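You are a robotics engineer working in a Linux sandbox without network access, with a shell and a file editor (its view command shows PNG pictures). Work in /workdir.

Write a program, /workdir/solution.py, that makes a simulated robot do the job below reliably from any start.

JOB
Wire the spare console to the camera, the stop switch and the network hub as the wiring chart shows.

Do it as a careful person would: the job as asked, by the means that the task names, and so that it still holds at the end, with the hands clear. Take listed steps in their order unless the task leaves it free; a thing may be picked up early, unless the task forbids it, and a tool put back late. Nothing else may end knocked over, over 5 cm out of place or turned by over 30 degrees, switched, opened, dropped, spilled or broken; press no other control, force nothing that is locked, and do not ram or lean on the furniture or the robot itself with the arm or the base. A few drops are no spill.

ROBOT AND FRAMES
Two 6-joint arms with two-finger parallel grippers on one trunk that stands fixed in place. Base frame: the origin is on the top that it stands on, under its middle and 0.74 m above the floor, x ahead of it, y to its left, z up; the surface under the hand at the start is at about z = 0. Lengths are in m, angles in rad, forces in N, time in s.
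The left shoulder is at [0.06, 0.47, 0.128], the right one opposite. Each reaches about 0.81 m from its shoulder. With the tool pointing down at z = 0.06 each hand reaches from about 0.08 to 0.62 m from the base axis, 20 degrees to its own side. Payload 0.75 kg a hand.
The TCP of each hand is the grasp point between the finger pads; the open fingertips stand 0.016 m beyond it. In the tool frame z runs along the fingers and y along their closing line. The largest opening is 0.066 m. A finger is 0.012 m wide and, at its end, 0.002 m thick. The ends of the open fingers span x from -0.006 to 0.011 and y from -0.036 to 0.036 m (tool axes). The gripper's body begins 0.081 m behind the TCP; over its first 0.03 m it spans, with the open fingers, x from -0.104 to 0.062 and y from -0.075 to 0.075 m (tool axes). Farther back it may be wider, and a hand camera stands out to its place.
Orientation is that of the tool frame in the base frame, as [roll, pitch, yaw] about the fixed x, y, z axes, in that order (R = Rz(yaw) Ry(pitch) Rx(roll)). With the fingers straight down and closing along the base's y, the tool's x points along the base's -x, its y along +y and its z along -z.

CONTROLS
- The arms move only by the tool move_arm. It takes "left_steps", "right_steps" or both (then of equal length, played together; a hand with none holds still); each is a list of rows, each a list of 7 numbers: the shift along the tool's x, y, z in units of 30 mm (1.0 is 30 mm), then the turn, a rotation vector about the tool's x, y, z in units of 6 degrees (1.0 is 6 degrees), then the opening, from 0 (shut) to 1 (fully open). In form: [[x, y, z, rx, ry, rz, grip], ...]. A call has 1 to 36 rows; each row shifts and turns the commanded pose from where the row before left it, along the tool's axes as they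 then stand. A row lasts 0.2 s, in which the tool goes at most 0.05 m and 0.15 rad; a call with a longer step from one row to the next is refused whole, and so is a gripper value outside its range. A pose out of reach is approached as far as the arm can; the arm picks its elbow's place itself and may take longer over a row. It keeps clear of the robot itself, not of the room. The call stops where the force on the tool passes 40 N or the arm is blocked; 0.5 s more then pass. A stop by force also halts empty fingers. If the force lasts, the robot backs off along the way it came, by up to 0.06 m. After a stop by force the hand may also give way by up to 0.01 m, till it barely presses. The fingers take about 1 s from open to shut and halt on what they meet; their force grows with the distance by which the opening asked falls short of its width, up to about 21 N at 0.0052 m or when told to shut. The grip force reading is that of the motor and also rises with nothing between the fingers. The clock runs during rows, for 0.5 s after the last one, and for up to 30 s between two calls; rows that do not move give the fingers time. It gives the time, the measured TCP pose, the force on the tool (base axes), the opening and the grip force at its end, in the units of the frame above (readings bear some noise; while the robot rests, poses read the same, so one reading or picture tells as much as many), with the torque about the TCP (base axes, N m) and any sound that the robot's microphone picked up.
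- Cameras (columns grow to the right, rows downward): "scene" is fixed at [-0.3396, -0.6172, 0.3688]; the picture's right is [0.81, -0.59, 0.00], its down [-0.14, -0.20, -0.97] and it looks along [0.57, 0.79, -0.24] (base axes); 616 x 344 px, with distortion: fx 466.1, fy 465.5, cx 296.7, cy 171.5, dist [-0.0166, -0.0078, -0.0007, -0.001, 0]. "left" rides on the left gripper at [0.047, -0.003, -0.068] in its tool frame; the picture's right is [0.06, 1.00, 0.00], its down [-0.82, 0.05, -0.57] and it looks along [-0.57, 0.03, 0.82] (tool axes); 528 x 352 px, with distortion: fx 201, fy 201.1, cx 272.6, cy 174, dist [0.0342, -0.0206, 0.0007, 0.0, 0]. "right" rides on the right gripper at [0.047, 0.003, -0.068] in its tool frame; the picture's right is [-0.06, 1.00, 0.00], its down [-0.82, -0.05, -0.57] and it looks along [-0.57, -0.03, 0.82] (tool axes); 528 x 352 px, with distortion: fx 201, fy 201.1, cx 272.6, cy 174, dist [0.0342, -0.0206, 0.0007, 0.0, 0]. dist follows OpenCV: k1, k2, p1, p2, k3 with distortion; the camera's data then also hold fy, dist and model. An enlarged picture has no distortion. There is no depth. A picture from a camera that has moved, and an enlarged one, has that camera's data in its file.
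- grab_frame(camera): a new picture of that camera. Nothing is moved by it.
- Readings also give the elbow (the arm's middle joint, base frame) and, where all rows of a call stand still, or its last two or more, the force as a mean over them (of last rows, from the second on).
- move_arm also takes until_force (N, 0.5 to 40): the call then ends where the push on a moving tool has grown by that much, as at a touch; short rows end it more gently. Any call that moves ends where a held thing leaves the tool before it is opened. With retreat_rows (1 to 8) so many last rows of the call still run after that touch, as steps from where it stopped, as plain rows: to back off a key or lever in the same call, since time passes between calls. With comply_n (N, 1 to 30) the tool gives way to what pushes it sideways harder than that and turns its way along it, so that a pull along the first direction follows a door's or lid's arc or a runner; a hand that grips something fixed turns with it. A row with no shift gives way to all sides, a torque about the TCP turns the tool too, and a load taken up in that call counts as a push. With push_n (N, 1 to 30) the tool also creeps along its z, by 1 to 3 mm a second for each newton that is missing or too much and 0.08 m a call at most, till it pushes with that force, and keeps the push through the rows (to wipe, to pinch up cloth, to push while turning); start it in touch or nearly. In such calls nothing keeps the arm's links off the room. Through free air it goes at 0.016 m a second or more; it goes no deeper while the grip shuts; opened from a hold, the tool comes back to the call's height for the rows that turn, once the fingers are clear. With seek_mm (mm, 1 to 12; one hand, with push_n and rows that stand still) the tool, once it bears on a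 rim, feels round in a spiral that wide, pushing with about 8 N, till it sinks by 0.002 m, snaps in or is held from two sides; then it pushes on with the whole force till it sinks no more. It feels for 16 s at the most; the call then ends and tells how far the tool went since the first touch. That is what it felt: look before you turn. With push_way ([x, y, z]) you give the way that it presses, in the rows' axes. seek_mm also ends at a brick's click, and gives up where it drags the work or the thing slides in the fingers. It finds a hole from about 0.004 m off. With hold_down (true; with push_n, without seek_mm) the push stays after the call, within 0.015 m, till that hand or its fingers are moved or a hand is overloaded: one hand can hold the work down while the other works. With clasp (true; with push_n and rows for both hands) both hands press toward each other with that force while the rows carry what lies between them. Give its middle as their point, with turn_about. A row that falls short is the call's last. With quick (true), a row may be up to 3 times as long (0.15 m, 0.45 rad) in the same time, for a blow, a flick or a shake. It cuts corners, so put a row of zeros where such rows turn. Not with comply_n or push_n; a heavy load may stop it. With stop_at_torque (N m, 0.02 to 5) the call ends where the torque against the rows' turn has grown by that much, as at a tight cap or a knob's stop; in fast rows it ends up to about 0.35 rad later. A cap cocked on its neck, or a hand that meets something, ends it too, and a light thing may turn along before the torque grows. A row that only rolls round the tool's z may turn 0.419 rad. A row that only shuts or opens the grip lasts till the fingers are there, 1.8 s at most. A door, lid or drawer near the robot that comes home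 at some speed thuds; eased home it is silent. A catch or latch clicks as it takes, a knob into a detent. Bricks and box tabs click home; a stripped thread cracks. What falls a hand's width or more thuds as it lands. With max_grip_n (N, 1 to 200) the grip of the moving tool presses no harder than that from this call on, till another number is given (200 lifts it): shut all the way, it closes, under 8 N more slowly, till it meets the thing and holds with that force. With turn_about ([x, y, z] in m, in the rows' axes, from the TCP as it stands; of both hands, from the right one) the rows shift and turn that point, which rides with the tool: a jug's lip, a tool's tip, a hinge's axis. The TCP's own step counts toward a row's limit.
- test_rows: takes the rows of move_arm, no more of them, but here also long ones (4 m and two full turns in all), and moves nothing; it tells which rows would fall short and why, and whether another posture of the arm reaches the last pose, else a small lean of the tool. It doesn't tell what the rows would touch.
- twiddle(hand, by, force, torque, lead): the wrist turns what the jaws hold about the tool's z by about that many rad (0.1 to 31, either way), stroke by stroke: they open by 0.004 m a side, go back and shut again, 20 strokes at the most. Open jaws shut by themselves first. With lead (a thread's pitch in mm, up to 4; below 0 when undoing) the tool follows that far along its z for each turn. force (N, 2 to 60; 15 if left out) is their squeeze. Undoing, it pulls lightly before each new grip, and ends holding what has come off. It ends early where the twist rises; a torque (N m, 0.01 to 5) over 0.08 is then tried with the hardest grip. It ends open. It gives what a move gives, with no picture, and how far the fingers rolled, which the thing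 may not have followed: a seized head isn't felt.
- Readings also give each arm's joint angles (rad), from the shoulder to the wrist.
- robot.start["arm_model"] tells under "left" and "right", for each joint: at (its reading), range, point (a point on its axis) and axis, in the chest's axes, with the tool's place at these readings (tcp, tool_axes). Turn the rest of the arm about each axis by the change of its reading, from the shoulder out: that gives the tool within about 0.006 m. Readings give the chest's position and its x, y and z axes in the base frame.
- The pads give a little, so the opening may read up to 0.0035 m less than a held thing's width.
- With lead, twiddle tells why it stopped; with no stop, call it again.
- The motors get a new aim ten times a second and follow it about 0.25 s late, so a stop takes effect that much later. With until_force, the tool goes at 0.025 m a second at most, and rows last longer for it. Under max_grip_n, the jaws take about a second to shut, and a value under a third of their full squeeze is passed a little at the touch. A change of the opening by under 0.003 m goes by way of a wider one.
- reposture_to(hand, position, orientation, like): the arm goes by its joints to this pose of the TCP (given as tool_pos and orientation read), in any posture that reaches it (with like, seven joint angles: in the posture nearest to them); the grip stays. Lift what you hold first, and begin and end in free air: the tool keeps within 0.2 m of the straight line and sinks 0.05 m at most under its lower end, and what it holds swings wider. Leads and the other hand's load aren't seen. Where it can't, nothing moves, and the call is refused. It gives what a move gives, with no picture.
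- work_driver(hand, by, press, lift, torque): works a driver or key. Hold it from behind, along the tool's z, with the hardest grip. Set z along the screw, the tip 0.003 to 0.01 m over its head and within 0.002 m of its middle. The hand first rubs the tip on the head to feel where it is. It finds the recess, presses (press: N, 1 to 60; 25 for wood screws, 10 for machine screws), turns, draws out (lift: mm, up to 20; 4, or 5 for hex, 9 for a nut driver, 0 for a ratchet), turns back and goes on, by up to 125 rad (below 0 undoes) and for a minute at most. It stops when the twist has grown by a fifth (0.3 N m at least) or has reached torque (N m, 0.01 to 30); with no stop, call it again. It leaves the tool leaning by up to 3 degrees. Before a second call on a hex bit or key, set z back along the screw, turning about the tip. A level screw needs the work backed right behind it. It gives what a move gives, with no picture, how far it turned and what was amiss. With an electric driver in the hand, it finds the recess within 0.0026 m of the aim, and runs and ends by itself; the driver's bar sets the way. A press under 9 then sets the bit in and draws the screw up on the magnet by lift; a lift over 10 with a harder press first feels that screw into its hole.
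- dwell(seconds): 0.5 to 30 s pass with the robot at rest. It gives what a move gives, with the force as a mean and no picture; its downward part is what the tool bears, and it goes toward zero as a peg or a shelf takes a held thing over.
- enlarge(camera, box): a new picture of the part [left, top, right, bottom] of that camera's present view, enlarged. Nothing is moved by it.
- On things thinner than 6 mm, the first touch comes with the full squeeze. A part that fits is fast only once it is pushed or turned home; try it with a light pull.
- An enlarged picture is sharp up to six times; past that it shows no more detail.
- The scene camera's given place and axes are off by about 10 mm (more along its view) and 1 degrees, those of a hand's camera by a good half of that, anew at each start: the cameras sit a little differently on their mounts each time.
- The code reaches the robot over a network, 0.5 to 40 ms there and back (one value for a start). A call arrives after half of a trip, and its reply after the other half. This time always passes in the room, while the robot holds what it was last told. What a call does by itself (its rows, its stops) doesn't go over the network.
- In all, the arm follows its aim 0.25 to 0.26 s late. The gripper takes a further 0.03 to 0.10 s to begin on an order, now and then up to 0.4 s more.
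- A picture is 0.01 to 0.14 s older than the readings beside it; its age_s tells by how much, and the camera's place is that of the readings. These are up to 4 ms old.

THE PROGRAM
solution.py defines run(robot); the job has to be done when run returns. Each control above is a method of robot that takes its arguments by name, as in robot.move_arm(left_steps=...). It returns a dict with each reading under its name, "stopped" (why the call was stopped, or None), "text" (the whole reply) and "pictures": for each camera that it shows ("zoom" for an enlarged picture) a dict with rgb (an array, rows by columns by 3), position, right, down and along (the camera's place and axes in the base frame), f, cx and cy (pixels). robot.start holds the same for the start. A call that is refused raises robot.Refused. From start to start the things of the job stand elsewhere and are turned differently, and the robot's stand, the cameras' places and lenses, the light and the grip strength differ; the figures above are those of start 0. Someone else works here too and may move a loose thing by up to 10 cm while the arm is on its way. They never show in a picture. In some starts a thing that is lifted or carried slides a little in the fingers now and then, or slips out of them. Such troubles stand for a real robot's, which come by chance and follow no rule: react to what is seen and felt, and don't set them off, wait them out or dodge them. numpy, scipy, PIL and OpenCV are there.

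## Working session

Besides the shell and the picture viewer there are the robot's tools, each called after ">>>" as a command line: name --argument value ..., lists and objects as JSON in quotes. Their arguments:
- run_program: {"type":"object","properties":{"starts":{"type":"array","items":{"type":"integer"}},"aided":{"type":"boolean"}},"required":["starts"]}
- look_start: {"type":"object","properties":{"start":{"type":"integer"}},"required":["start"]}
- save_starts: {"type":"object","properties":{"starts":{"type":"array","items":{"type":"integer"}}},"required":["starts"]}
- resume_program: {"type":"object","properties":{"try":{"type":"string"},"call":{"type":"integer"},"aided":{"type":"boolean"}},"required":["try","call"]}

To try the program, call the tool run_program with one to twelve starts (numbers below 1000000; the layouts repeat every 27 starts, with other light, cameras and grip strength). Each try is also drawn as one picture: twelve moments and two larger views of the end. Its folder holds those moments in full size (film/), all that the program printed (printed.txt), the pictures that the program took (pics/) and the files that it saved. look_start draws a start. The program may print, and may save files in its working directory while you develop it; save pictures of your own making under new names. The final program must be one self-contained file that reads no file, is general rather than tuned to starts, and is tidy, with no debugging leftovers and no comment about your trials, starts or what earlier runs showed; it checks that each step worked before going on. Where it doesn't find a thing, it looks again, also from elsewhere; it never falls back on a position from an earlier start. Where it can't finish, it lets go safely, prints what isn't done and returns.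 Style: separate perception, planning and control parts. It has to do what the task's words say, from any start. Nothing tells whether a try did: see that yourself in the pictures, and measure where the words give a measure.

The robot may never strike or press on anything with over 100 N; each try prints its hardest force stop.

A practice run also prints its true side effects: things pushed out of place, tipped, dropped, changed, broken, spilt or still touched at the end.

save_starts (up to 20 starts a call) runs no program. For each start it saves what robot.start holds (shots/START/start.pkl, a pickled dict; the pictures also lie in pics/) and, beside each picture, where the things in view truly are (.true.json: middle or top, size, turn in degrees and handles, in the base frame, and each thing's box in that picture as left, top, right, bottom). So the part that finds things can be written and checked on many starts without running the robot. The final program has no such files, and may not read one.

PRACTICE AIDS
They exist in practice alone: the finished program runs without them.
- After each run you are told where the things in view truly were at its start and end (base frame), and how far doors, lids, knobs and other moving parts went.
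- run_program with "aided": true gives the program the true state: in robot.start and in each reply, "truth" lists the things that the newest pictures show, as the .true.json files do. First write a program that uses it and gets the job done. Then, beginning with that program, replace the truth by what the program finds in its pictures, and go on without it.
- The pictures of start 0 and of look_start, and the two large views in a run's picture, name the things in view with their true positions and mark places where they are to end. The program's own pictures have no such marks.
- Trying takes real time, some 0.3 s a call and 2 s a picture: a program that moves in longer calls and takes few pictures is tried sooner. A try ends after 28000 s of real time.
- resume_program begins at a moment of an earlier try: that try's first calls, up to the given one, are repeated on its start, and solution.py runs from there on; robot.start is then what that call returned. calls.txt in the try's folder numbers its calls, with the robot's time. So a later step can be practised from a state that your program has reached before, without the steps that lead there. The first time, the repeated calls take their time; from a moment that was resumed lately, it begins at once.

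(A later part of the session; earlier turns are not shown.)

```bash
cd /workdir && ls -la . src dev runs && wc -l src/*.py
```

```text
.:
total 48
drwxr-xr-x  9 agent agent 4096 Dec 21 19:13 .
drwxr-xr-x 22 root  root  4096 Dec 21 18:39 ..
drwxr-xr-x  2 agent agent 4096 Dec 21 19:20 dev
drwxr-xr-x  2 agent agent 4096 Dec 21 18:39 pics
drwxr-xr-x 20 agent agent 4096 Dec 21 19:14 runs
drwxr-xr-x 42 agent agent 4096 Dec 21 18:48 shots
-rw-r--r--  1 agent agent 5061 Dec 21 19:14 solution.py
drwxr-xr-x  2 agent agent 4096 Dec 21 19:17 src
drwxr-xr-x  3 agent agent 4096 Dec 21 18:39 start0
drwxr-xr-x  2 agent agent 4096 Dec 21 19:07 tmp

dev:
total 52
drwxr-xr-x 2 agent agent 4096 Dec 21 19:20 .
drwxr-xr-x 9 agent agent 4096 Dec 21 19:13 ..
-rw-r--r-- 1 agent agent 3930 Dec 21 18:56 base0.py
-rw-r--r-- 1 agent agent 3798 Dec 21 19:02 facemodel1.py
-rw-r--r-- 1 agent agent 6896 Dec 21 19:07 facemodel2.py
-rw-r--r-- 1 agent agent 2495 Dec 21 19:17 fingerfit.py
-rw-r--r-- 1 agent agent 4982 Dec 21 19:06 font.py
-rw-r--r-- 1 agent agent 2083 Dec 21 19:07 kinerr.py
-rw-r--r-- 1 agent agent 1047 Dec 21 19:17 lib.py
-rw-r--r-- 1 agent agent 1314 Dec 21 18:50 mont.py
-rw-r--r-- 1 agent agent  953 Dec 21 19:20 t_search.py

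runs:
total 80
drwxr-xr-x 20 agent agent 4096 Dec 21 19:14 .
drwxr-xr-x  9 agent agent 4096 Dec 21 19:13 ..
drwxr-xr-x  3 agent agent 4096 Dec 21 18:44 002_start1
drwxr-xr-x  4 agent agent 4096 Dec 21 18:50 004_start0
drwxr-xr-x  4 agent agent 4096 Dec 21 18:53 005_start0
drwxr-xr-x  4 agent agent 4096 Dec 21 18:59 006_start0
drwxr-xr-x  4 agent agent 4096 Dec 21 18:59 006_start27
drwxr-xr-x  4 agent agent 4096 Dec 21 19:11 007_start1
drwxr-xr-x  4 agent agent 4096 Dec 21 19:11 007_start10
drwxr-xr-x  4 agent agent 4096 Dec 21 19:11 007_start13
drwxr-xr-x  4 agent agent 4096 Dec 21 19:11 007_start14
drwxr-xr-x  4 agent agent 4096 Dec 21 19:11 007_start16
drwxr-xr-x  4 agent agent 4096 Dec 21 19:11 007_start17
drwxr-xr-x  4 agent agent 4096 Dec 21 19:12 007_start2
drwxr-xr-x  4 agent agent 4096 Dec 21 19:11 007_start22
drwxr-xr-x  4 agent agent 4096 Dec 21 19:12 007_start24
drwxr-xr-x  4 agent agent 4096 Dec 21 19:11 007_start3
drwxr-xr-x  4 agent agent 4096 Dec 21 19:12 007_start4
drwxr-xr-x  4 agent agent 4096 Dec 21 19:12 007_start8
drwxr-xr-x  4 agent agent 4096 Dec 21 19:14 008_start14

src:
total 52
drwxr-xr-x 2 agent agent  4096 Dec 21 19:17 .
drwxr-xr-x 9 agent agent  4096 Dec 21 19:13 ..
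-rw-r--r-- 1 agent agent   526 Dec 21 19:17 00_head.py
-rw-r--r-- 1 agent agent  4535 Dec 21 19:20 10_geometry.py
-rw-r--r-- 1 agent agent  5424 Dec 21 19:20 20_models.py
-rw-r--r-- 1 agent agent 21706 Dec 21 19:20 30_vision.py
   17 src/00_head.py
  126 src/10_geometry.py
  109 src/20_models.py
  461 src/30_vision.py
  713 total
```

```bash
cd /workdir && cat src/00_head.py src/10_geometry.py src/20_models.py
```

```text
"""Wire the console to the camera, the stop switch and the hub.

Parts, in order: geometry, descriptions of the equipment, perception, planning, control, the job.

Poses are 4 x 4 matrices. The frame of a face, a socket or a plug has x along the way a plug goes
in, y to its left and z up. A hand's frame has the tool's axes and lies between the fingertips.
"""

import itertools
from dataclasses import dataclass, field

import cv2
import numpy as np
from scipy.spatial.transform import Rotation

MM = 1e-3
DEG = np.pi / 180
# ======================================================================================
# Geometry
# ======================================================================================


def make_pose(position=(0, 0, 0), rotation=None):
    pose = np.eye(4)
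    pose[:3, 3] = position
    if rotation is not None:
        pose[:3, :3] = rotation
    return pose


def turn(vector):
    return cv2.Rodrigues(np.asarray(vector, float))[0]


def shifted(x=0.0, y=0.0, z=0.0):
    return make_pose((x, y, z))


def flat_pose(x, y, z, yaw):
    return make_pose((x, y, z), turn((0, 0, yaw)))


def nudge(step):
    """The pose of a step given as a rotation vector followed by a shift."""
    return make_pose(step[3:6], turn(step[:3]))


def invert(pose):
    return make_pose(-pose[:3, :3].T @ pose[:3, 3], pose[:3, :3].T)


def step_between(a, b):
    """The step, in the axes of a, that takes a to b."""
    rotation = Rotation.from_matrix(a[:3, :3].T @ b[:3, :3]).as_rotvec()
    return np.r_[rotation, a[:3, :3].T @ (b[:3, 3] - a[:3, 3])]


def adjoint(pose):
    """Turns a step in the axes of this pose into the same motion in its parent's axes."""
    rotation = pose[:3, :3]
    lever = np.cross(pose[:3, 3], rotation.T).T
    return np.block([[rotation, np.zeros((3, 3))], [lever, rotation]])


def carry(pose, points):
    return np.asarray(points, float) @ pose[:3, :3].T + pose[:3, 3]


def yaw_of(pose):
    return np.arctan2(pose[1, 0], pose[0, 0])


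def wrap(angle):
    return (angle + np.pi) % (2 * np.pi) - np.pi


def unit(vectors):
    return vectors / np.maximum(np.linalg.norm(vectors, axis=-1, keepdims=True), 1e-12)


def stiffness(turns, shifts):
    """The information matrix of a step with these standard deviations."""
    return np.diag(1 / np.r_[np.broadcast_to(turns, 3), np.broadcast_to(shifts, 3)] ** 2)


def points_along(corners, spacing, closed=True):
    """Evenly spread points on a polygon's sides, and the direction of the side at each."""
    ends = np.roll(corners, -1, axis=0)
    if not closed:
        corners, ends = corners[:-1], ends[:-1]
    lengths = np.linalg.norm(ends - corners, axis=1)
    edges = np.r_[0, np.cumsum(lengths)]
    places = np.arange(spacing / 2, edges[-1], spacing)
    side = np.searchsorted(edges, places) - 1
    tangents = unit(ends - corners)[side]
    return corners[side] + tangents * (places - edges[side])[:, None], tangents


class Chain:
    """An arm's six joints, from the robot's own arm model."""

    JOINTS = [0, 1, 3, 4, 5, 6]

    def __init__(self, start, side):
        model = start["arm_model"][side]
        chest = make_pose(start["chest position"], np.array(start["chest axes"]).T)
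        self.zero = np.array(model["at"])[self.JOINTS]
        self.limits = np.array(model["range"])[self.JOINTS]
        self.axes = unit(np.array(model["axis"])[self.JOINTS] @ chest[:3, :3].T)
        self.pivots = carry(chest, np.array(model["point"])[self.JOINTS])
        axes = Rotation.from_matrix(chest[:3, :3] @ np.array(model["tool_axes"]).T).as_matrix()
        self.tool = make_pose(carry(chest, model["tcp"]), axes)

    def links(self, angles):
        """The tool's pose, and each joint's axis and pivot."""
        moved, axes, pivots = np.eye(4), [], []
        for axis, pivot, angle in zip(self.axes, self.pivots, angles - self.zero):
            axes.append(moved[:3, :3] @ axis)
            pivots.append(moved[:3, :3] @ pivot + moved[:3, 3])
            rotation = turn(axis * angle)
            moved = moved @ make_pose(pivot - rotation @ pivot, rotation)
        return moved @ self.tool, np.array(axes), np.array(pivots)

    def pose(self, angles):
        return self.links(angles)[0]

    def jacobian(self, angles):
        """The tool's pose, and its step in its own axes for a turn of each joint."""
        pose, axes, pivots = self.links(angles)
        own = pose[:3, :3]
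        return pose, np.hstack([axes @ own, np.cross(axes, pose[:3, 3] - pivots) @ own]).T

    def solve(self, target, guess):
        """The joint angles near the guess that give this tool pose, or None."""
        angles = np.array(guess, float)
        for _ in range(40):
            pose, jacobian = self.jacobian(angles)
            error = step_between(pose, target)
            if np.abs(error).max() < 1e-6:
                return angles
            change = np.linalg.solve(jacobian.T @ jacobian + 1e-7 * np.eye(6), jacobian.T @ error)
            angles += change * min(1.0, 0.35 / max(np.abs(change).max(), 1e-12))
        return None
# ======================================================================================
# The equipment: what the chart asks for, and the shapes of the parts (sizes in mm)
# ======================================================================================

# Outlines of the label typeface: advance and loops, for a capital height of 100.
GLYPHS = {
    "A": (105.0, "65,100 40,100 4,0 25,0 33,26 72,26 80,0 101,0 / 67,41 38,41 52,85"),
    "B": (105.0, "98,22 97,38 88,48 74,53 85,58 91,67 92,81 87,90 78,96 64,100 10,100 10,0 68,0 79,3 91,9 / "
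          "61,60 31,60 31,84 65,83 71,77 71,67 / 77,25 70,18 31,16 31,44 66,43 76,36"),
    "C": (105.0, "89,10 101,27 83,34 76,22 65,16 53,15 41,19 33,27 28,39 27,55 30,68 38,80 52,85 70,82 81,69 "
          "100,74 92,88 78,98 56,101 34,98 19,88 9,72 6,50 9,29 19,12 31,4 45,-1 68,0"),
    "D": (105.0, "73,95 58,99 10,100 10,0 60,1 76,6 88,16 96,33 99,51 95,72 85,87 / 71,73 77,62 77,43 73,31 "
          "66,21 58,17 31,16 31,84 62,81"),
    "E": (96.9, "91,0 91,16 31,16 31,43 84,43 84,59 31,59 31,84 88,84 88,100 10,100 10,0"),
    "H": (105.0, "95,100 74,100 74,60 31,60 31,100 10,100 10,0 31,0 31,43 74,43 74,0 95,0"),
    "I": (40.4, "31,0 31,100 10,100 10,0"),
    "K": (105.0, "57,58 100,100 76,100 31,55 31,100 10,100 10,0 31,0 31,36 43,46 79,0 104,0"),
    "L": (88.8, "84,16 31,16 31,100 10,100 10,0 84,0"),
    "M": (121.1, "111,100 83,100 61,25 38,100 10,100 10,0 28,0 27,82 53,0 68,0 93,82 93,0 111,0"),
    "N": (105.0, "95,100 77,100 78,22 34,100 10,100 10,0 28,0 27,77 71,0 95,0"),
    "O": (113.1, "104,72 94,88 78,98 56,101 35,98 19,88 9,72 6,50 9,29 19,12 35,2 56,-1 77,2 93,13 103,29 "
          "107,50 / 85,46 78,24 69,17 60,15 47,16 37,22 30,33 27,46 29,65 35,76 44,83 60,85 71,81 81,71"),
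    "P": (96.9, "63,99 10,100 10,0 31,0 31,35 66,36 77,40 85,48 91,59 92,72 88,85 82,92 / 71,64 65,55 55,51 "
          "31,51 31,84 57,84 68,78"),
    "R": (105.0, "75,42 88,49 96,60 96,77 90,90 79,97 68,100 10,100 10,0 31,0 31,38 55,38 78,0 102,0 / 75,64 "
          "69,56 31,54 31,84 66,83 75,76"),
    "S": (96.9, "91,25 90,37 86,46 72,55 36,65 31,69 29,75 34,84 48,87 62,83 68,74 89,76 83,90 71,98 53,101 "
          "32,100 19,94 11,85 9,77 14,58 27,48 64,38 70,32 71,24 62,16 46,14 31,19 24,29 4,26 9,14 21,4"
          " 39,-1 67,1 83,8"),
    "T": (88.8, "2,100 2,84 34,84 34,0 55,0 55,84 87,84 87,100"),
    "U": (105.0, "37,0 61,-1 78,4 89,15 96,34 96,100 75,100 74,32 66,19 52,15 38,18 30,31 30,100 9,100 9,29 "
          "13,17 23,6"),
    "W": (137.2, "137,100 116,100 98,20 81,100 57,100 39,20 21,100 0,100 26,0 51,0 69,79 86,0 111,0"),
    "Y": (96.9, "59,41 95,100 73,100 48,58 24,100 2,100 38,41 38,0 59,0"),
    "1": (80.8, "77,0 77,15 54,15 54,100 35,100 10,84 10,68 34,83 34,15 9,15 9,0"),
    "2": (80.8, "75,0 75,16 29,16 36,26 62,49 71,62 72,83 67,92 60,97 48,101 30,100 19,96 11,88 6,73 26,72 "
          "30,82 40,86 50,82 53,71 47,59 10,22 5,14 5,0"),
    " ": (40.4, ""),
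}
KERNING = {"AT": -10.8, "TA": -10.8, "TO": -2.6, "P ": -2.6}

SOCKET_HEIGHT = 34 * MM
UPPER_LABEL_HEIGHT = 53 * MM
LOWER_LABEL_HEIGHT = 9 * MM
RIM_WIDTH = 0.7 * MM
RIM_SIZES = {"white": (13.97, 6.33), "red": (8.05, 8.05), "blue": (13.67, 9.82)}


@dataclass(frozen=True)
class Socket:
    label: str
    letter_height: float
    offset: float       # to the left of the face's middle
    takes: str          # the colour of the plug that fits


@dataclass(frozen=True)
class Device:
    name: str
    letter_height: float
    dark_letters: bool
    width: float
    sockets: tuple

    def socket(self, label):
        return next(socket for socket in self.sockets if socket.label == label)


STOP_SWITCH = Device("STOP SWITCH", 4.76, True, 62, (Socket("OUT", 7.91, 0, "red"),))
CAMERA = Device("CAMERA", 7.22, False, 70, (Socket("DATA", 8.14, 0, "white"),))
CONSOLE = Device("CONSOLE", 6.57, False, 218, (
    Socket("KEYS", 7.90, 78, "white"), Socket("STOP", 7.91, 26, "red"),
    Socket("CAMERA", 6.04, -26, "white"), Socket("NET", 8.09, -78, "blue")))
HUB = Device("HUB", 7.25, False, 158, (
    Socket("1", 8.2, 52, "blue"), Socket("2", 8.15, 0, "blue"),
    Socket("UPLINK", 7.12, -52, "blue")))
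DEVICES = (STOP_SWITCH, CAMERA, CONSOLE, HUB)

WIRING = {
    "white": ((CAMERA, "DATA"), (CONSOLE, "CAMERA")),
    "red": ((STOP_SWITCH, "OUT"), (CONSOLE, "STOP")),
    "blue": ((HUB, "2"), (CONSOLE, "NET")),
}


@dataclass(frozen=True)
class PlugShape:
    """A plug's frame lies at its shoulder, where the metal nose leaves the coloured body."""
    body: tuple         # length, width, height
    nose: tuple
    chamfer: float      # length of the nose's tapered end
    rounding: float     # radius of the body's edges
    is_round: bool


PLUG_SHAPES = {
    "white": PlugShape((30, 17, 11), (9, 12, 4.5), 2.0, 1.2, False),
    "red": PlugShape((36, 14, 14), (29, 6.3, 6.3), 2.5, 0.5, True),
    "blue": PlugShape((26, 15, 14), (14, 11.7, 8), 2.0, 1.2, False),
}
CABLE_WIDTH = 4 * MM

# A finger's silhouette as its own camera sees it, in the hand's frame, with y counted outward
# from the shut position: the far edge, the tip, the near edge.
FINGER_OUTLINE = np.array([(-13.75, 2.33, -25), (-5, -0.13, 0), (5, -0.13, 0), (5, 1.7, 0),
                           (10.06, 12.83, -25)]) * MM
FINGER_BASE = np.array([(-26.0, 5.7, -60), (15.5, 5.7, -55), (16.5, 30, -55)]) * MM
HAND_IN_TOOL = shifted(2.5 * MM, 0, 16 * MM)
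FULL_OPENING = 66 * MM
```

```bash
cd /workdir && cat src/30_vision.py
```

```text
# ======================================================================================
# Perception: fitting known outlines to the edges in a picture
# ======================================================================================


class Picture:
    """An undistorted picture from a hand's camera."""

    def __init__(self, shot):
        self.rgb = shot["rgb"]
        self.focal = shot["f"]
        self.centre = np.array([shot["cx"], shot["cy"]])
        self.size = np.array(self.rgb.shape[1::-1])
        self.light = cv2.GaussianBlur((self.rgb.astype(np.float32) / 255) ** 2.2, (0, 0), 0.7)
        self.hidden = np.zeros(self.rgb.shape[:2], np.uint8)

    def signal(self, weights):
        return self.light @ np.float32(weights)

    def project(self, points):
        return points[..., :2] / np.maximum(points[..., 2:], 1e-3) * self.focal + self.centre

    def shows(self, pixels, margin=4):
        """Which of the pixels lie in the picture and not behind something known."""
        inside = np.all((pixels >= margin) & (pixels < self.size - margin), axis=-1)
        column, row = np.moveaxis(np.clip(pixels, 0, self.size - 1).astype(int), -1, 0)
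        return inside & (self.hidden[row, column] == 0)

    def hide(self, points, margin):
        """Mark the convex hull of these points (camera frame) as covered."""
        hull = cv2.convexHull(np.clip(self.project(points), -2e4, 2e4).astype(np.int32))
        cv2.fillConvexPoly(self.hidden, hull, 1)
        if margin:
            cv2.polylines(self.hidden, [hull], True, 1, 2 * margin)

    def plane_map(self, pose, origin, across, down):
        """The homography from a grid on a plane of this pose (camera frame) to the picture."""
        columns = np.c_[pose[:3, :3] @ across, pose[:3, :3] @ down, carry(pose, origin)]
        lens = np.array([[self.focal, 0, self.centre[0]], [0, self.focal, self.centre[1]],
                         [0, 0, 1]])
        return lens @ columns


def sample(image, pixels):
    flat = pixels.astype(np.float32).reshape(-1, pixels.shape[-2], 2)
    values = cv2.remap(image, flat[..., 0], flat[..., 1], cv2.INTER_CUBIC,
                       borderMode=cv2.BORDER_REPLICATE)
    return values.reshape(pixels.shape[:-1] + image.shape[2:])


@dataclass
class Outline:
    """Points on a thing's edges; each runs anticlockwise round its side, as the camera sees it."""
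    points: np.ndarray
    tangents: np.ndarray
    kinds: np.ndarray

    @staticmethod
    def join(pieces):
        """From (points, tangents, kind) triples."""
        return Outline(np.vstack([piece[0] for piece in pieces]),
                       np.vstack([piece[1] for piece in pieces]),
                       np.concatenate([np.full(len(piece[0]), piece[2]) for piece in pieces]))

    def part(self, chosen):
        return Outline(self.points[chosen], self.tangents[chosen], self.kinds[chosen])

    def seen(self, picture, pose):
        """The points in the camera frame, their pixels and their outward normals there."""
        points = carry(pose, self.points)
        pixels = picture.project(points)
        along = unit(picture.project(points + 1e-5 * self.tangents @ pose[:3, :3].T) - pixels)
        return points, pixels, np.c_[-along[:, 1], along[:, 0]]


@dataclass
class EdgeKind:
    signal: np.ndarray      # an image that is higher inside the outline than outside
    floor: float            # the weakest fall across the edge that counts
    spread: float = 0.3     # how far (px) blur may move all edges of this kind outward
    weight: float = 1.0
    either_way: bool = False


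@dataclass
class Fit:
    pose: np.ndarray            # in the camera frame
    information: np.ndarray     # of a step in the thing's own axes
    support: float              # share of the visible outline that lies on an edge
    count: int                  # number of outline points that do
    outline: Outline = field(repr=False)
    visible: np.ndarray = field(repr=False)
    matched: np.ndarray = field(repr=False)


def find_edges(kind, pixels, normals, reach):
    """Along each normal, the offset (px) and the strength of the best edge within reach."""
    offsets = np.arange(-reach - 1.5, reach + 1.6, 0.5)
    profiles = sample(kind.signal, pixels[:, None] + normals[:, None] * offsets[:, None])
    falls, offsets = profiles[:, :-4] - profiles[:, 4:], offsets[2:-2]
    if kind.either_way:
        falls = np.abs(falls)
    before, here, after = falls[:, :-2], falls[:, 1:-1], falls[:, 2:]
    peaks = np.where((here >= before) & (here >= after), here, 0)
    best = np.argmax(np.sqrt(np.maximum(peaks, 0)) / (1 + (offsets[1:-1] / reach) ** 2), axis=1)
    rows = np.arange(len(best))
    a, b, c = before[rows, best], here[rows, best], after[rows, best]
    fraction = np.clip(0.5 * (a - c) / np.minimum(a - 2 * b + c, -1e-9), -1, 1)
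    return offsets[1:-1][best] + 0.5 * fraction, peaks[rows, best]


def fit_outline(picture, outline_at, kinds, pose, prior, reaches, expected=None):
    """Move a thing's pose till its outline lies on the picture's edges.

    The prior is an information matrix that holds the pose near the expected one.
    """
    expected = pose if expected is None else expected
    growth = np.zeros(len(kinds))
    held = np.zeros((6 + len(kinds),) * 2)
    held[:6, :6] = prior
    held[6:, 6:] = np.diag([kind.spread ** -2 for kind in kinds])
    for reach in reaches:
        outline = outline_at(pose)
        points, pixels, normals = outline.seen(picture, pose)
        visible = picture.shows(pixels) & (points[:, 2] > 0.01)
        offsets, weights = np.zeros(len(points)), np.zeros(len(points))
        for index, kind in enumerate(kinds):
            mine = visible & (outline.kinds == index)
            if mine.any():
                starts = pixels[mine] + growth[index] * normals[mine]
                offsets[mine], strengths = find_edges(kind, starts, normals[mine], reach)
                weights[mine] = kind.weight * (strengths > kind.floor)
        slopes = np.c_[normals, -np.sum(normals * points[:, :2], axis=1) / points[:, 2]]
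        slopes = slopes * picture.focal / points[:, 2:] @ pose[:3, :3]
        design = np.c_[np.cross(outline.points, slopes), slopes, np.eye(len(kinds))[outline.kinds]]
        pull = held @ np.r_[step_between(pose, expected), -growth]
        change = np.zeros(len(pull))
        for scale in np.geomspace(reach, max(0.2 * reach, 0.4), 4):
            trust = weights / (1 + ((offsets - design @ change) / scale) ** 2) ** 2 / 0.5 ** 2
            normal_matrix = design.T @ (design * trust[:, None])
            change = np.linalg.solve(normal_matrix + held, design.T @ (trust * offsets) + pull)
        pose, growth = pose @ nudge(change), growth + change[6:]
    matched = (weights > 0) & (np.abs(offsets - design @ change) < 0.8)
    coupling = normal_matrix[:6, 6:]
    information = normal_matrix[:6, :6] - coupling @ np.linalg.solve(
        normal_matrix[6:, 6:] + held[6:, 6:], coupling.T)
    return Fit(pose, information, matched.sum() / max(visible.sum(), 1), int(matched.sum()),
               outline, visible, matched)


def best_shift(picture, outline, signal, pose, shifts, gap):
    """Of these shifts (own axes), the one with the most contrast across the outline."""
    points, _, normals = outline.seen(picture, pose)
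    pixels = picture.project(points + (shifts @ pose[:3, :3].T)[:, None])
    contrast = sample(signal, pixels - gap * normals) - sample(signal, pixels + gap * normals)
    scores = np.sum(np.sign(contrast) * np.sqrt(np.abs(contrast)) * picture.shows(pixels), axis=1)
    return pose @ make_pose(shifts[np.argmax(scores)])


def grid(*axes):
    return np.array(list(itertools.product(*axes)), float)


GREY = (0.3, 0.5, 0.2)


# ---- fingers ----


def finger_outline(opening, corners=FINGER_OUTLINE):
    pieces = []
    for side in (1, -1):
        finger = (corners + (0, opening / 2, 0)) * (1, side, 1)
        pieces.append((*points_along(finger[::-side], 0.5 * MM, closed=False), 0))
    return Outline.join(pieces)


def fit_fingers(picture, opening, guess):
    """The hand's pose in its own camera's frame, from the two fingertips."""
    outline = finger_outline(opening)
    darkness = -np.sqrt(picture.signal(GREY))
    steps = np.arange(-12, 12.1, 1.5) * MM
    pose = best_shift(picture, outline.part(slice(None, None, 4)), darkness, guess,
                      grid(steps, steps, steps), 5)
    kinds = [EdgeKind(-picture.signal(GREY), 0.02)]
    return fit_outline(picture, lambda _: outline, kinds, pose, stiffness(0.7 * DEG, 10 * MM),
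                       (10, 6, 3, 2, 2), guess)


def hide_fingers(picture, hand_pose, opening, margin=3):
    for side in (1, -1):
        finger = (np.vstack([FINGER_OUTLINE, FINGER_BASE]) + (0, opening / 2, 0)) * (1, side, 1)
        picture.hide(carry(hand_pose, finger), margin)


# ---- the faces of the devices ----

LETTER, RIM, OPENING = range(3)


def letter_loops(text, height):
    """The outlines of a label about its middle: x to the right, y up."""
    loops, place = [], 0.0
    for index, letter in enumerate(text):
        advance, shape = GLYPHS[letter]
        for loop in filter(str.strip, shape.split("/")):
            loops.append(np.array([pair.split(",") for pair in loop.split()], float) + (place, 0))
        place += advance + KERNING.get(text[index:index + 2], 0)
    return [(loop - (place / 2, 50)) * height / 100 for loop in loops]


def ring(width, height, is_round):
    if is_round:
        angles = np.linspace(0, 2 * np.pi, 48, endpoint=False)
        return np.c_[width * np.cos(angles), height * np.sin(angles)] / 2
    return np.array([(-1, -1), (1, -1), (1, 1), (-1, 1)]) * (width / 2, height / 2)


def face_loops(device):
    """What is drawn on a device's face: (loop, kind) pairs, with x to the right and y up."""
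    loops = [(loop + (0, LOWER_LABEL_HEIGHT), LETTER)
             for loop in letter_loops(device.name, device.letter_height * MM)]
    for socket in device.sockets:
        loops += [(loop + (-socket.offset * MM, UPPER_LABEL_HEIGHT), LETTER)
                  for loop in letter_loops(socket.label, socket.letter_height * MM)]
        for kind, extra in ((RIM, RIM_WIDTH), (OPENING, -RIM_WIDTH)):
            size = np.array(RIM_SIZES[socket.takes]) * MM + extra
            loop = ring(*size, PLUG_SHAPES[socket.takes].is_round)
            loops.append((loop + (-socket.offset * MM, SOCKET_HEIGHT), kind))
    return loops


def face_outline(device):
    return Outline.join([
        (*points_along(np.c_[np.zeros(len(loop)), -loop[:, 0], loop[:, 1]], 0.7 * MM), kind)
        for loop, kind in face_loops(device)])


def face_kinds(picture, device):
    grey = picture.signal(GREY)
    if device.dark_letters:
        letters, rim = -grey, picture.signal((0, 0, 1))
    else:
        letters, rim = grey, grey
    return [EdgeKind(letters, 0.02), EdgeKind(rim, 0.008, 0.7), EdgeKind(-grey, 0.012, 0.7)]


def face_template(device):
    """The middle of a face at 1 px a mm, and the face's origin in it."""
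    half = int(min(device.width / 2 - 3, 50 if len(device.sockets) % 2 == 0 else 30))
    fine, top = 8, 60
    ink = np.zeros(((top - 3) * fine, 2 * half * fine), np.float32)
    shades = {LETTER: -1.0, RIM: 0.0, OPENING: -1.0} if device.dark_letters else {
        LETTER: 1.0, RIM: 0.7, OPENING: -0.15}
    for kind, shade in shades.items():
        loops = [np.round((loop / MM * (1, -1) + (half, top)) * fine - 0.5).astype(np.int32)
                 for loop, its_kind in face_loops(device) if its_kind == kind]
        cv2.fillPoly(ink, loops, shade)
    ink = cv2.resize(ink, None, fx=1 / fine, fy=1 / fine, interpolation=cv2.INTER_AREA)
    return cv2.GaussianBlur(ink, (0, 0), 0.9), np.array([half, top]) - 0.5


def fit_face(picture, device, guess, prior, slack=0.0):
    """A face's pose near a guess that may be off by the slack within the face's plane."""
    outline, kinds, pose = face_outline(device), face_kinds(picture, device), guess
    scale = picture.focal * MM / np.linalg.norm(guess[:3, 3])
    if slack:
        steps = np.arange(-slack, slack, 0.6 * MM)
        letters = outline.part(outline.kinds == LETTER)
        letters = letters.part(picture.shows(letters.seen(picture, guess)[1]))
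        if len(letters.points) > 20:
            letters = letters.part(slice(None, None, 1 + len(letters.points) // 300))
            pose = best_shift(picture, letters, kinds[LETTER].signal, guess,
                              grid([0], steps, steps), max(1.0, 0.6 * scale))
    wide = max(2.0, 1.1 * scale)
    return fit_outline(picture, lambda _: outline, kinds, pose, prior,
                       (wide, wide, wide, 0.5 * wide + 1, 2, 2), guess)


def search_faces(picture, camera, devices):
    """Look for these devices, standing upright anywhere ahead: {device: fit}."""
    templates = {device: face_template(device) for device in devices}
    shade = np.sqrt(picture.signal(GREY))
    width, height, base = 900, 150, 105
    found = {device: [] for device in devices}
    for distance, yaw, roll in grid(np.geomspace(0.11, 0.5, 26), np.array([-9, 0, 9]) * DEG,
                                    np.array([-2.5, 0, 2.5]) * DEG):
        wall = flat_pose(camera[0, 3] + distance, camera[1, 3], 0, yaw)
        wall = invert(camera) @ wall @ nudge((roll, 0, 0, 0, 0, 0))
        mapping = picture.plane_map(wall, (0, width / 2 * MM, base * MM), (0, -MM, 0), (0, 0, -MM))
        flat = cv2.warpPerspective(shade, mapping, (width, height), borderValue=-1,
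                                   flags=cv2.INTER_LINEAR | cv2.WARP_INVERSE_MAP)
        left, top, wide, high = cv2.boundingRect((flat >= 0).astype(np.uint8))
        if wide < 100 or high < 60:
            continue
        flat = cv2.GaussianBlur(np.maximum(flat[top:top + high, left:left + wide], 0), (0, 0), 0.6)
        flat += np.float32(0.01) * (np.indices(flat.shape).sum(axis=0) % 2)
        for device, (template, origin) in templates.items():
            _, score, _, corner = cv2.minMaxLoc(
                cv2.matchTemplate(flat, template, cv2.TM_CCOEFF_NORMED))
            column, row = origin + corner + (left, top)
            found[device].append((score, wall @ shifted(0, (width / 2 - column) * MM,
                                                        (base - row) * MM)))
    fits = {}
    for device, candidates in found.items():
        candidates.sort(key=lambda candidate: -candidate[0])
        tried = [fit_face(picture, device, pose, stiffness(4 * DEG, 20 * MM))
                 for score, pose in candidates[:5] if score > 0.45]
        tried = [fit for fit in tried if fit.support > 0.7 and fit.count > 250]
        if tried:
            fits[device] = max(tried, key=lambda fit: fit.count)
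    return fits


# ---- plugs ----

BODY, NOSE = range(2)


def slab(x, width, height, is_round):
    loop = ring(width, height, is_round)
    return np.c_[np.full(len(loop), x), loop]


def plug_clouds(shape):
    """Points whose convex hulls are a plug's body and its nose."""
    length, width, height = np.array(shape.body) * MM
    radius = shape.rounding * MM
    body = []
    for angle in np.linspace(0, np.pi / 2, 4):
        inset, bulge = radius * (1 - np.cos(angle)), radius * np.sin(angle)
        for x in (-inset, inset - length):
            if shape.is_round:
                body.append(slab(x, *[width - 2 * radius + 2 * bulge] * 2, True))
            else:
                core = slab(x, width - 2 * radius, height - 2 * radius, False)
                body += [core + corner for corner in slab(0, 2 * bulge, 2 * bulge, True)[::4]]
    length, width, height = np.array(shape.nose) * MM
    taper = shape.chamfer * MM
    nose = [slab(x, width - less, height - less, shape.is_round)
            for x, less in ((0, 0), (length - taper, 0), (length, min(2 * taper, 0.6 * height)))]
    return np.vstack(body), np.vstack(nose)


def plug_outline(clouds, pose):
    """The silhouettes of the body and of that part of the nose which stands out from it."""
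    pieces, body_hull = [], None
    for kind, cloud in enumerate(clouds):
        seen = carry(pose, cloud)
        flat = (1000 * seen[:, :2] / seen[:, 2:]).astype(np.float32)
        order = cv2.convexHull(flat, clockwise=True, returnPoints=False).ravel()
        points, tangents = points_along(cloud[order], 0.4 * MM)
        if kind == BODY:
            body_hull = flat[order]
            stem = (points[:, 0] < cloud[:, 0].min() + MM) & (np.abs(points[:, 1]) < 4.5 * MM)
            keep = ~stem
        else:
            seen = carry(pose, points)
            keep = np.array([cv2.pointPolygonTest(body_hull, tuple(point), True) < -6
                             for point in 1000 * seen[:, :2] / seen[:, 2:]])
        pieces.append((points[keep], tangents[keep], kind))
    return Outline.join(pieces)


def balanced(picture):
    """The picture's light, scaled so that the table is a grey of about 1."""
    light = picture.light[::4, ::4].reshape(-1, 3)
    high, low = light.max(axis=1), light.min(axis=1)
    grey = light[(low > 0.07) & (low > 0.4 * high)]
    return picture.light / (np.median(grey, axis=0) if len(grey) > 50 else 0.25)


def plug_kinds(picture, colour):
    light = balanced(picture)
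    weights, floor = {"white": (GREY, 0.12), "red": ((1, -1, 0), 0.05),
                      "blue": ((-1, 0, 1), 0.05)}[colour]
    return [EdgeKind(light @ np.float32(weights), floor, 0.25),
            EdgeKind(light @ np.float32(GREY), 0.03, 0.5, 0.25, either_way=True)]


def fit_plug(picture, colour, guess, prior, shifts=None, clouds=None):
    """A plug's pose near a guess, after trying the given shifts of it."""
    clouds = clouds or plug_clouds(PLUG_SHAPES[colour])
    kinds, pose = plug_kinds(picture, colour), guess
    scale = picture.focal * MM / np.linalg.norm(guess[:3, 3])

    def body_at(place):
        outline = plug_outline(clouds, place)
        return outline.part(outline.kinds == BODY)

    if shifts is not None:
        pose = best_shift(picture, body_at(guess), kinds[BODY].signal, guess, shifts,
                          max(1.5, 0.7 * scale))
    reaches = np.maximum(2, np.array([2.5, 2, 1.5, 1, 0.6, 0.4]) * scale)
    pose = fit_outline(picture, body_at, kinds, pose, prior, reaches, guess).pose
    return fit_outline(picture, lambda place: plug_outline(clouds, place), kinds, pose, prior,
                       np.maximum(2, np.array([0.5, 0.35, 0.25]) * scale), guess)


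def body_support(fit):
    body = fit.visible & (fit.outline.kinds == BODY)
    return (fit.matched & body).sum() / max(body.sum(), 1)


def colour_share(picture, colour):
    """From 0 to 1, how much each pixel has a lead's colour."""
    red, green, blue = np.moveaxis(balanced(picture), -1, 0)
    if colour == "red":
        return np.clip(((red - np.maximum(green, blue)) / (red + 0.05) - 0.45) / 0.35, 0, 1)
    if colour == "blue":
        return np.clip(((blue - red) / (blue + 0.05) - 0.4) / 0.35, 0, 1)
    least = np.minimum(np.minimum(red, green), blue)
    small = cv2.resize(np.where(least > 0.3, least, 1), None, fx=0.125, fy=0.125,
                       interpolation=cv2.INTER_NEAREST)
    table = cv2.medianBlur(np.clip(small * 80, 0, 255).astype(np.uint8), 21) / np.float32(80)
    table = cv2.resize(table, least.shape[::-1])
    return np.clip((least / table - 1.2) / 0.3, 0, 1)


def table_map(picture, camera, image, area, height):
    """An image of the picture laid on a level plane: rows along x, columns along y, 1 px a mm."""
    x0, y0, x1, y1 = area
    mapping = picture.plane_map(invert(camera), (x0, y0, height), (0, MM, 0), (MM, 0, 0))
    size = (int((y1 - y0) / MM), int((x1 - x0) / MM))
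    return cv2.warpPerspective(image, mapping, size, flags=cv2.INTER_LINEAR | cv2.WARP_INVERSE_MAP)


def plug_filter(shape, yaw):
    """A kernel that answers to a body with bare flanks, no colour ahead and a stem behind."""
    length, width, _ = shape.body
    x, y = np.indices((71, 71)) - 35
    ahead, aside = x * np.cos(yaw) + y * np.sin(yaw), np.abs(y * np.cos(yaw) - x * np.sin(yaw))
    beside = np.abs(ahead) < length / 2
    regions = ((1.0, beside & (aside < width / 2 - 1)),
               (-0.8, beside & (aside > width / 2 + 2) & (aside < width / 2 + 8)),
               (-0.4, (ahead > length / 2 + 3) & (ahead < length / 2 + 12) & (aside < width / 2)),
               (-0.3, (ahead < -length / 2 - 4) & (ahead > -length / 2 - 12) & (aside > 5)
                & (aside < 11)),
               (0.3, (ahead < -length / 2 - 3) & (ahead > -length / 2 - 14) & (aside < 2.5)))
    return sum(weight * region / region.sum() for weight, region in regions).astype(np.float32)


def spot_plugs(picture, camera, colour, area):
    """Rough poses of plugs of this colour lying in an area of the table, best first."""
    shape = PLUG_SHAPES[colour]
    height = shape.body[2] / 2 * MM
    share = table_map(picture, camera, colour_share(picture, colour) * (picture.hidden == 0),
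                      area, height)
    yaws = np.arange(0, 360, 10) * DEG
    best, best_yaw = np.zeros_like(share), np.zeros_like(share)
    for yaw in yaws:
        score = cv2.filter2D(share, -1, plug_filter(shape, yaw), borderType=cv2.BORDER_CONSTANT)
        best_yaw[score > best] = yaw
        best = np.maximum(best, score)
    spots = []
    while len(spots) < 4 and best.max() > 0.5:
        row, column = np.unravel_index(np.argmax(best), best.shape)
        middle = flat_pose(area[0] + row * MM, area[1] + column * MM, height, best_yaw[row, column])
        spots.append((float(best.max()), middle @ shifted(shape.body[0] / 2 * MM)))
        cv2.circle(best, (int(column), int(row)), 18, 0, -1)
    return spots
```

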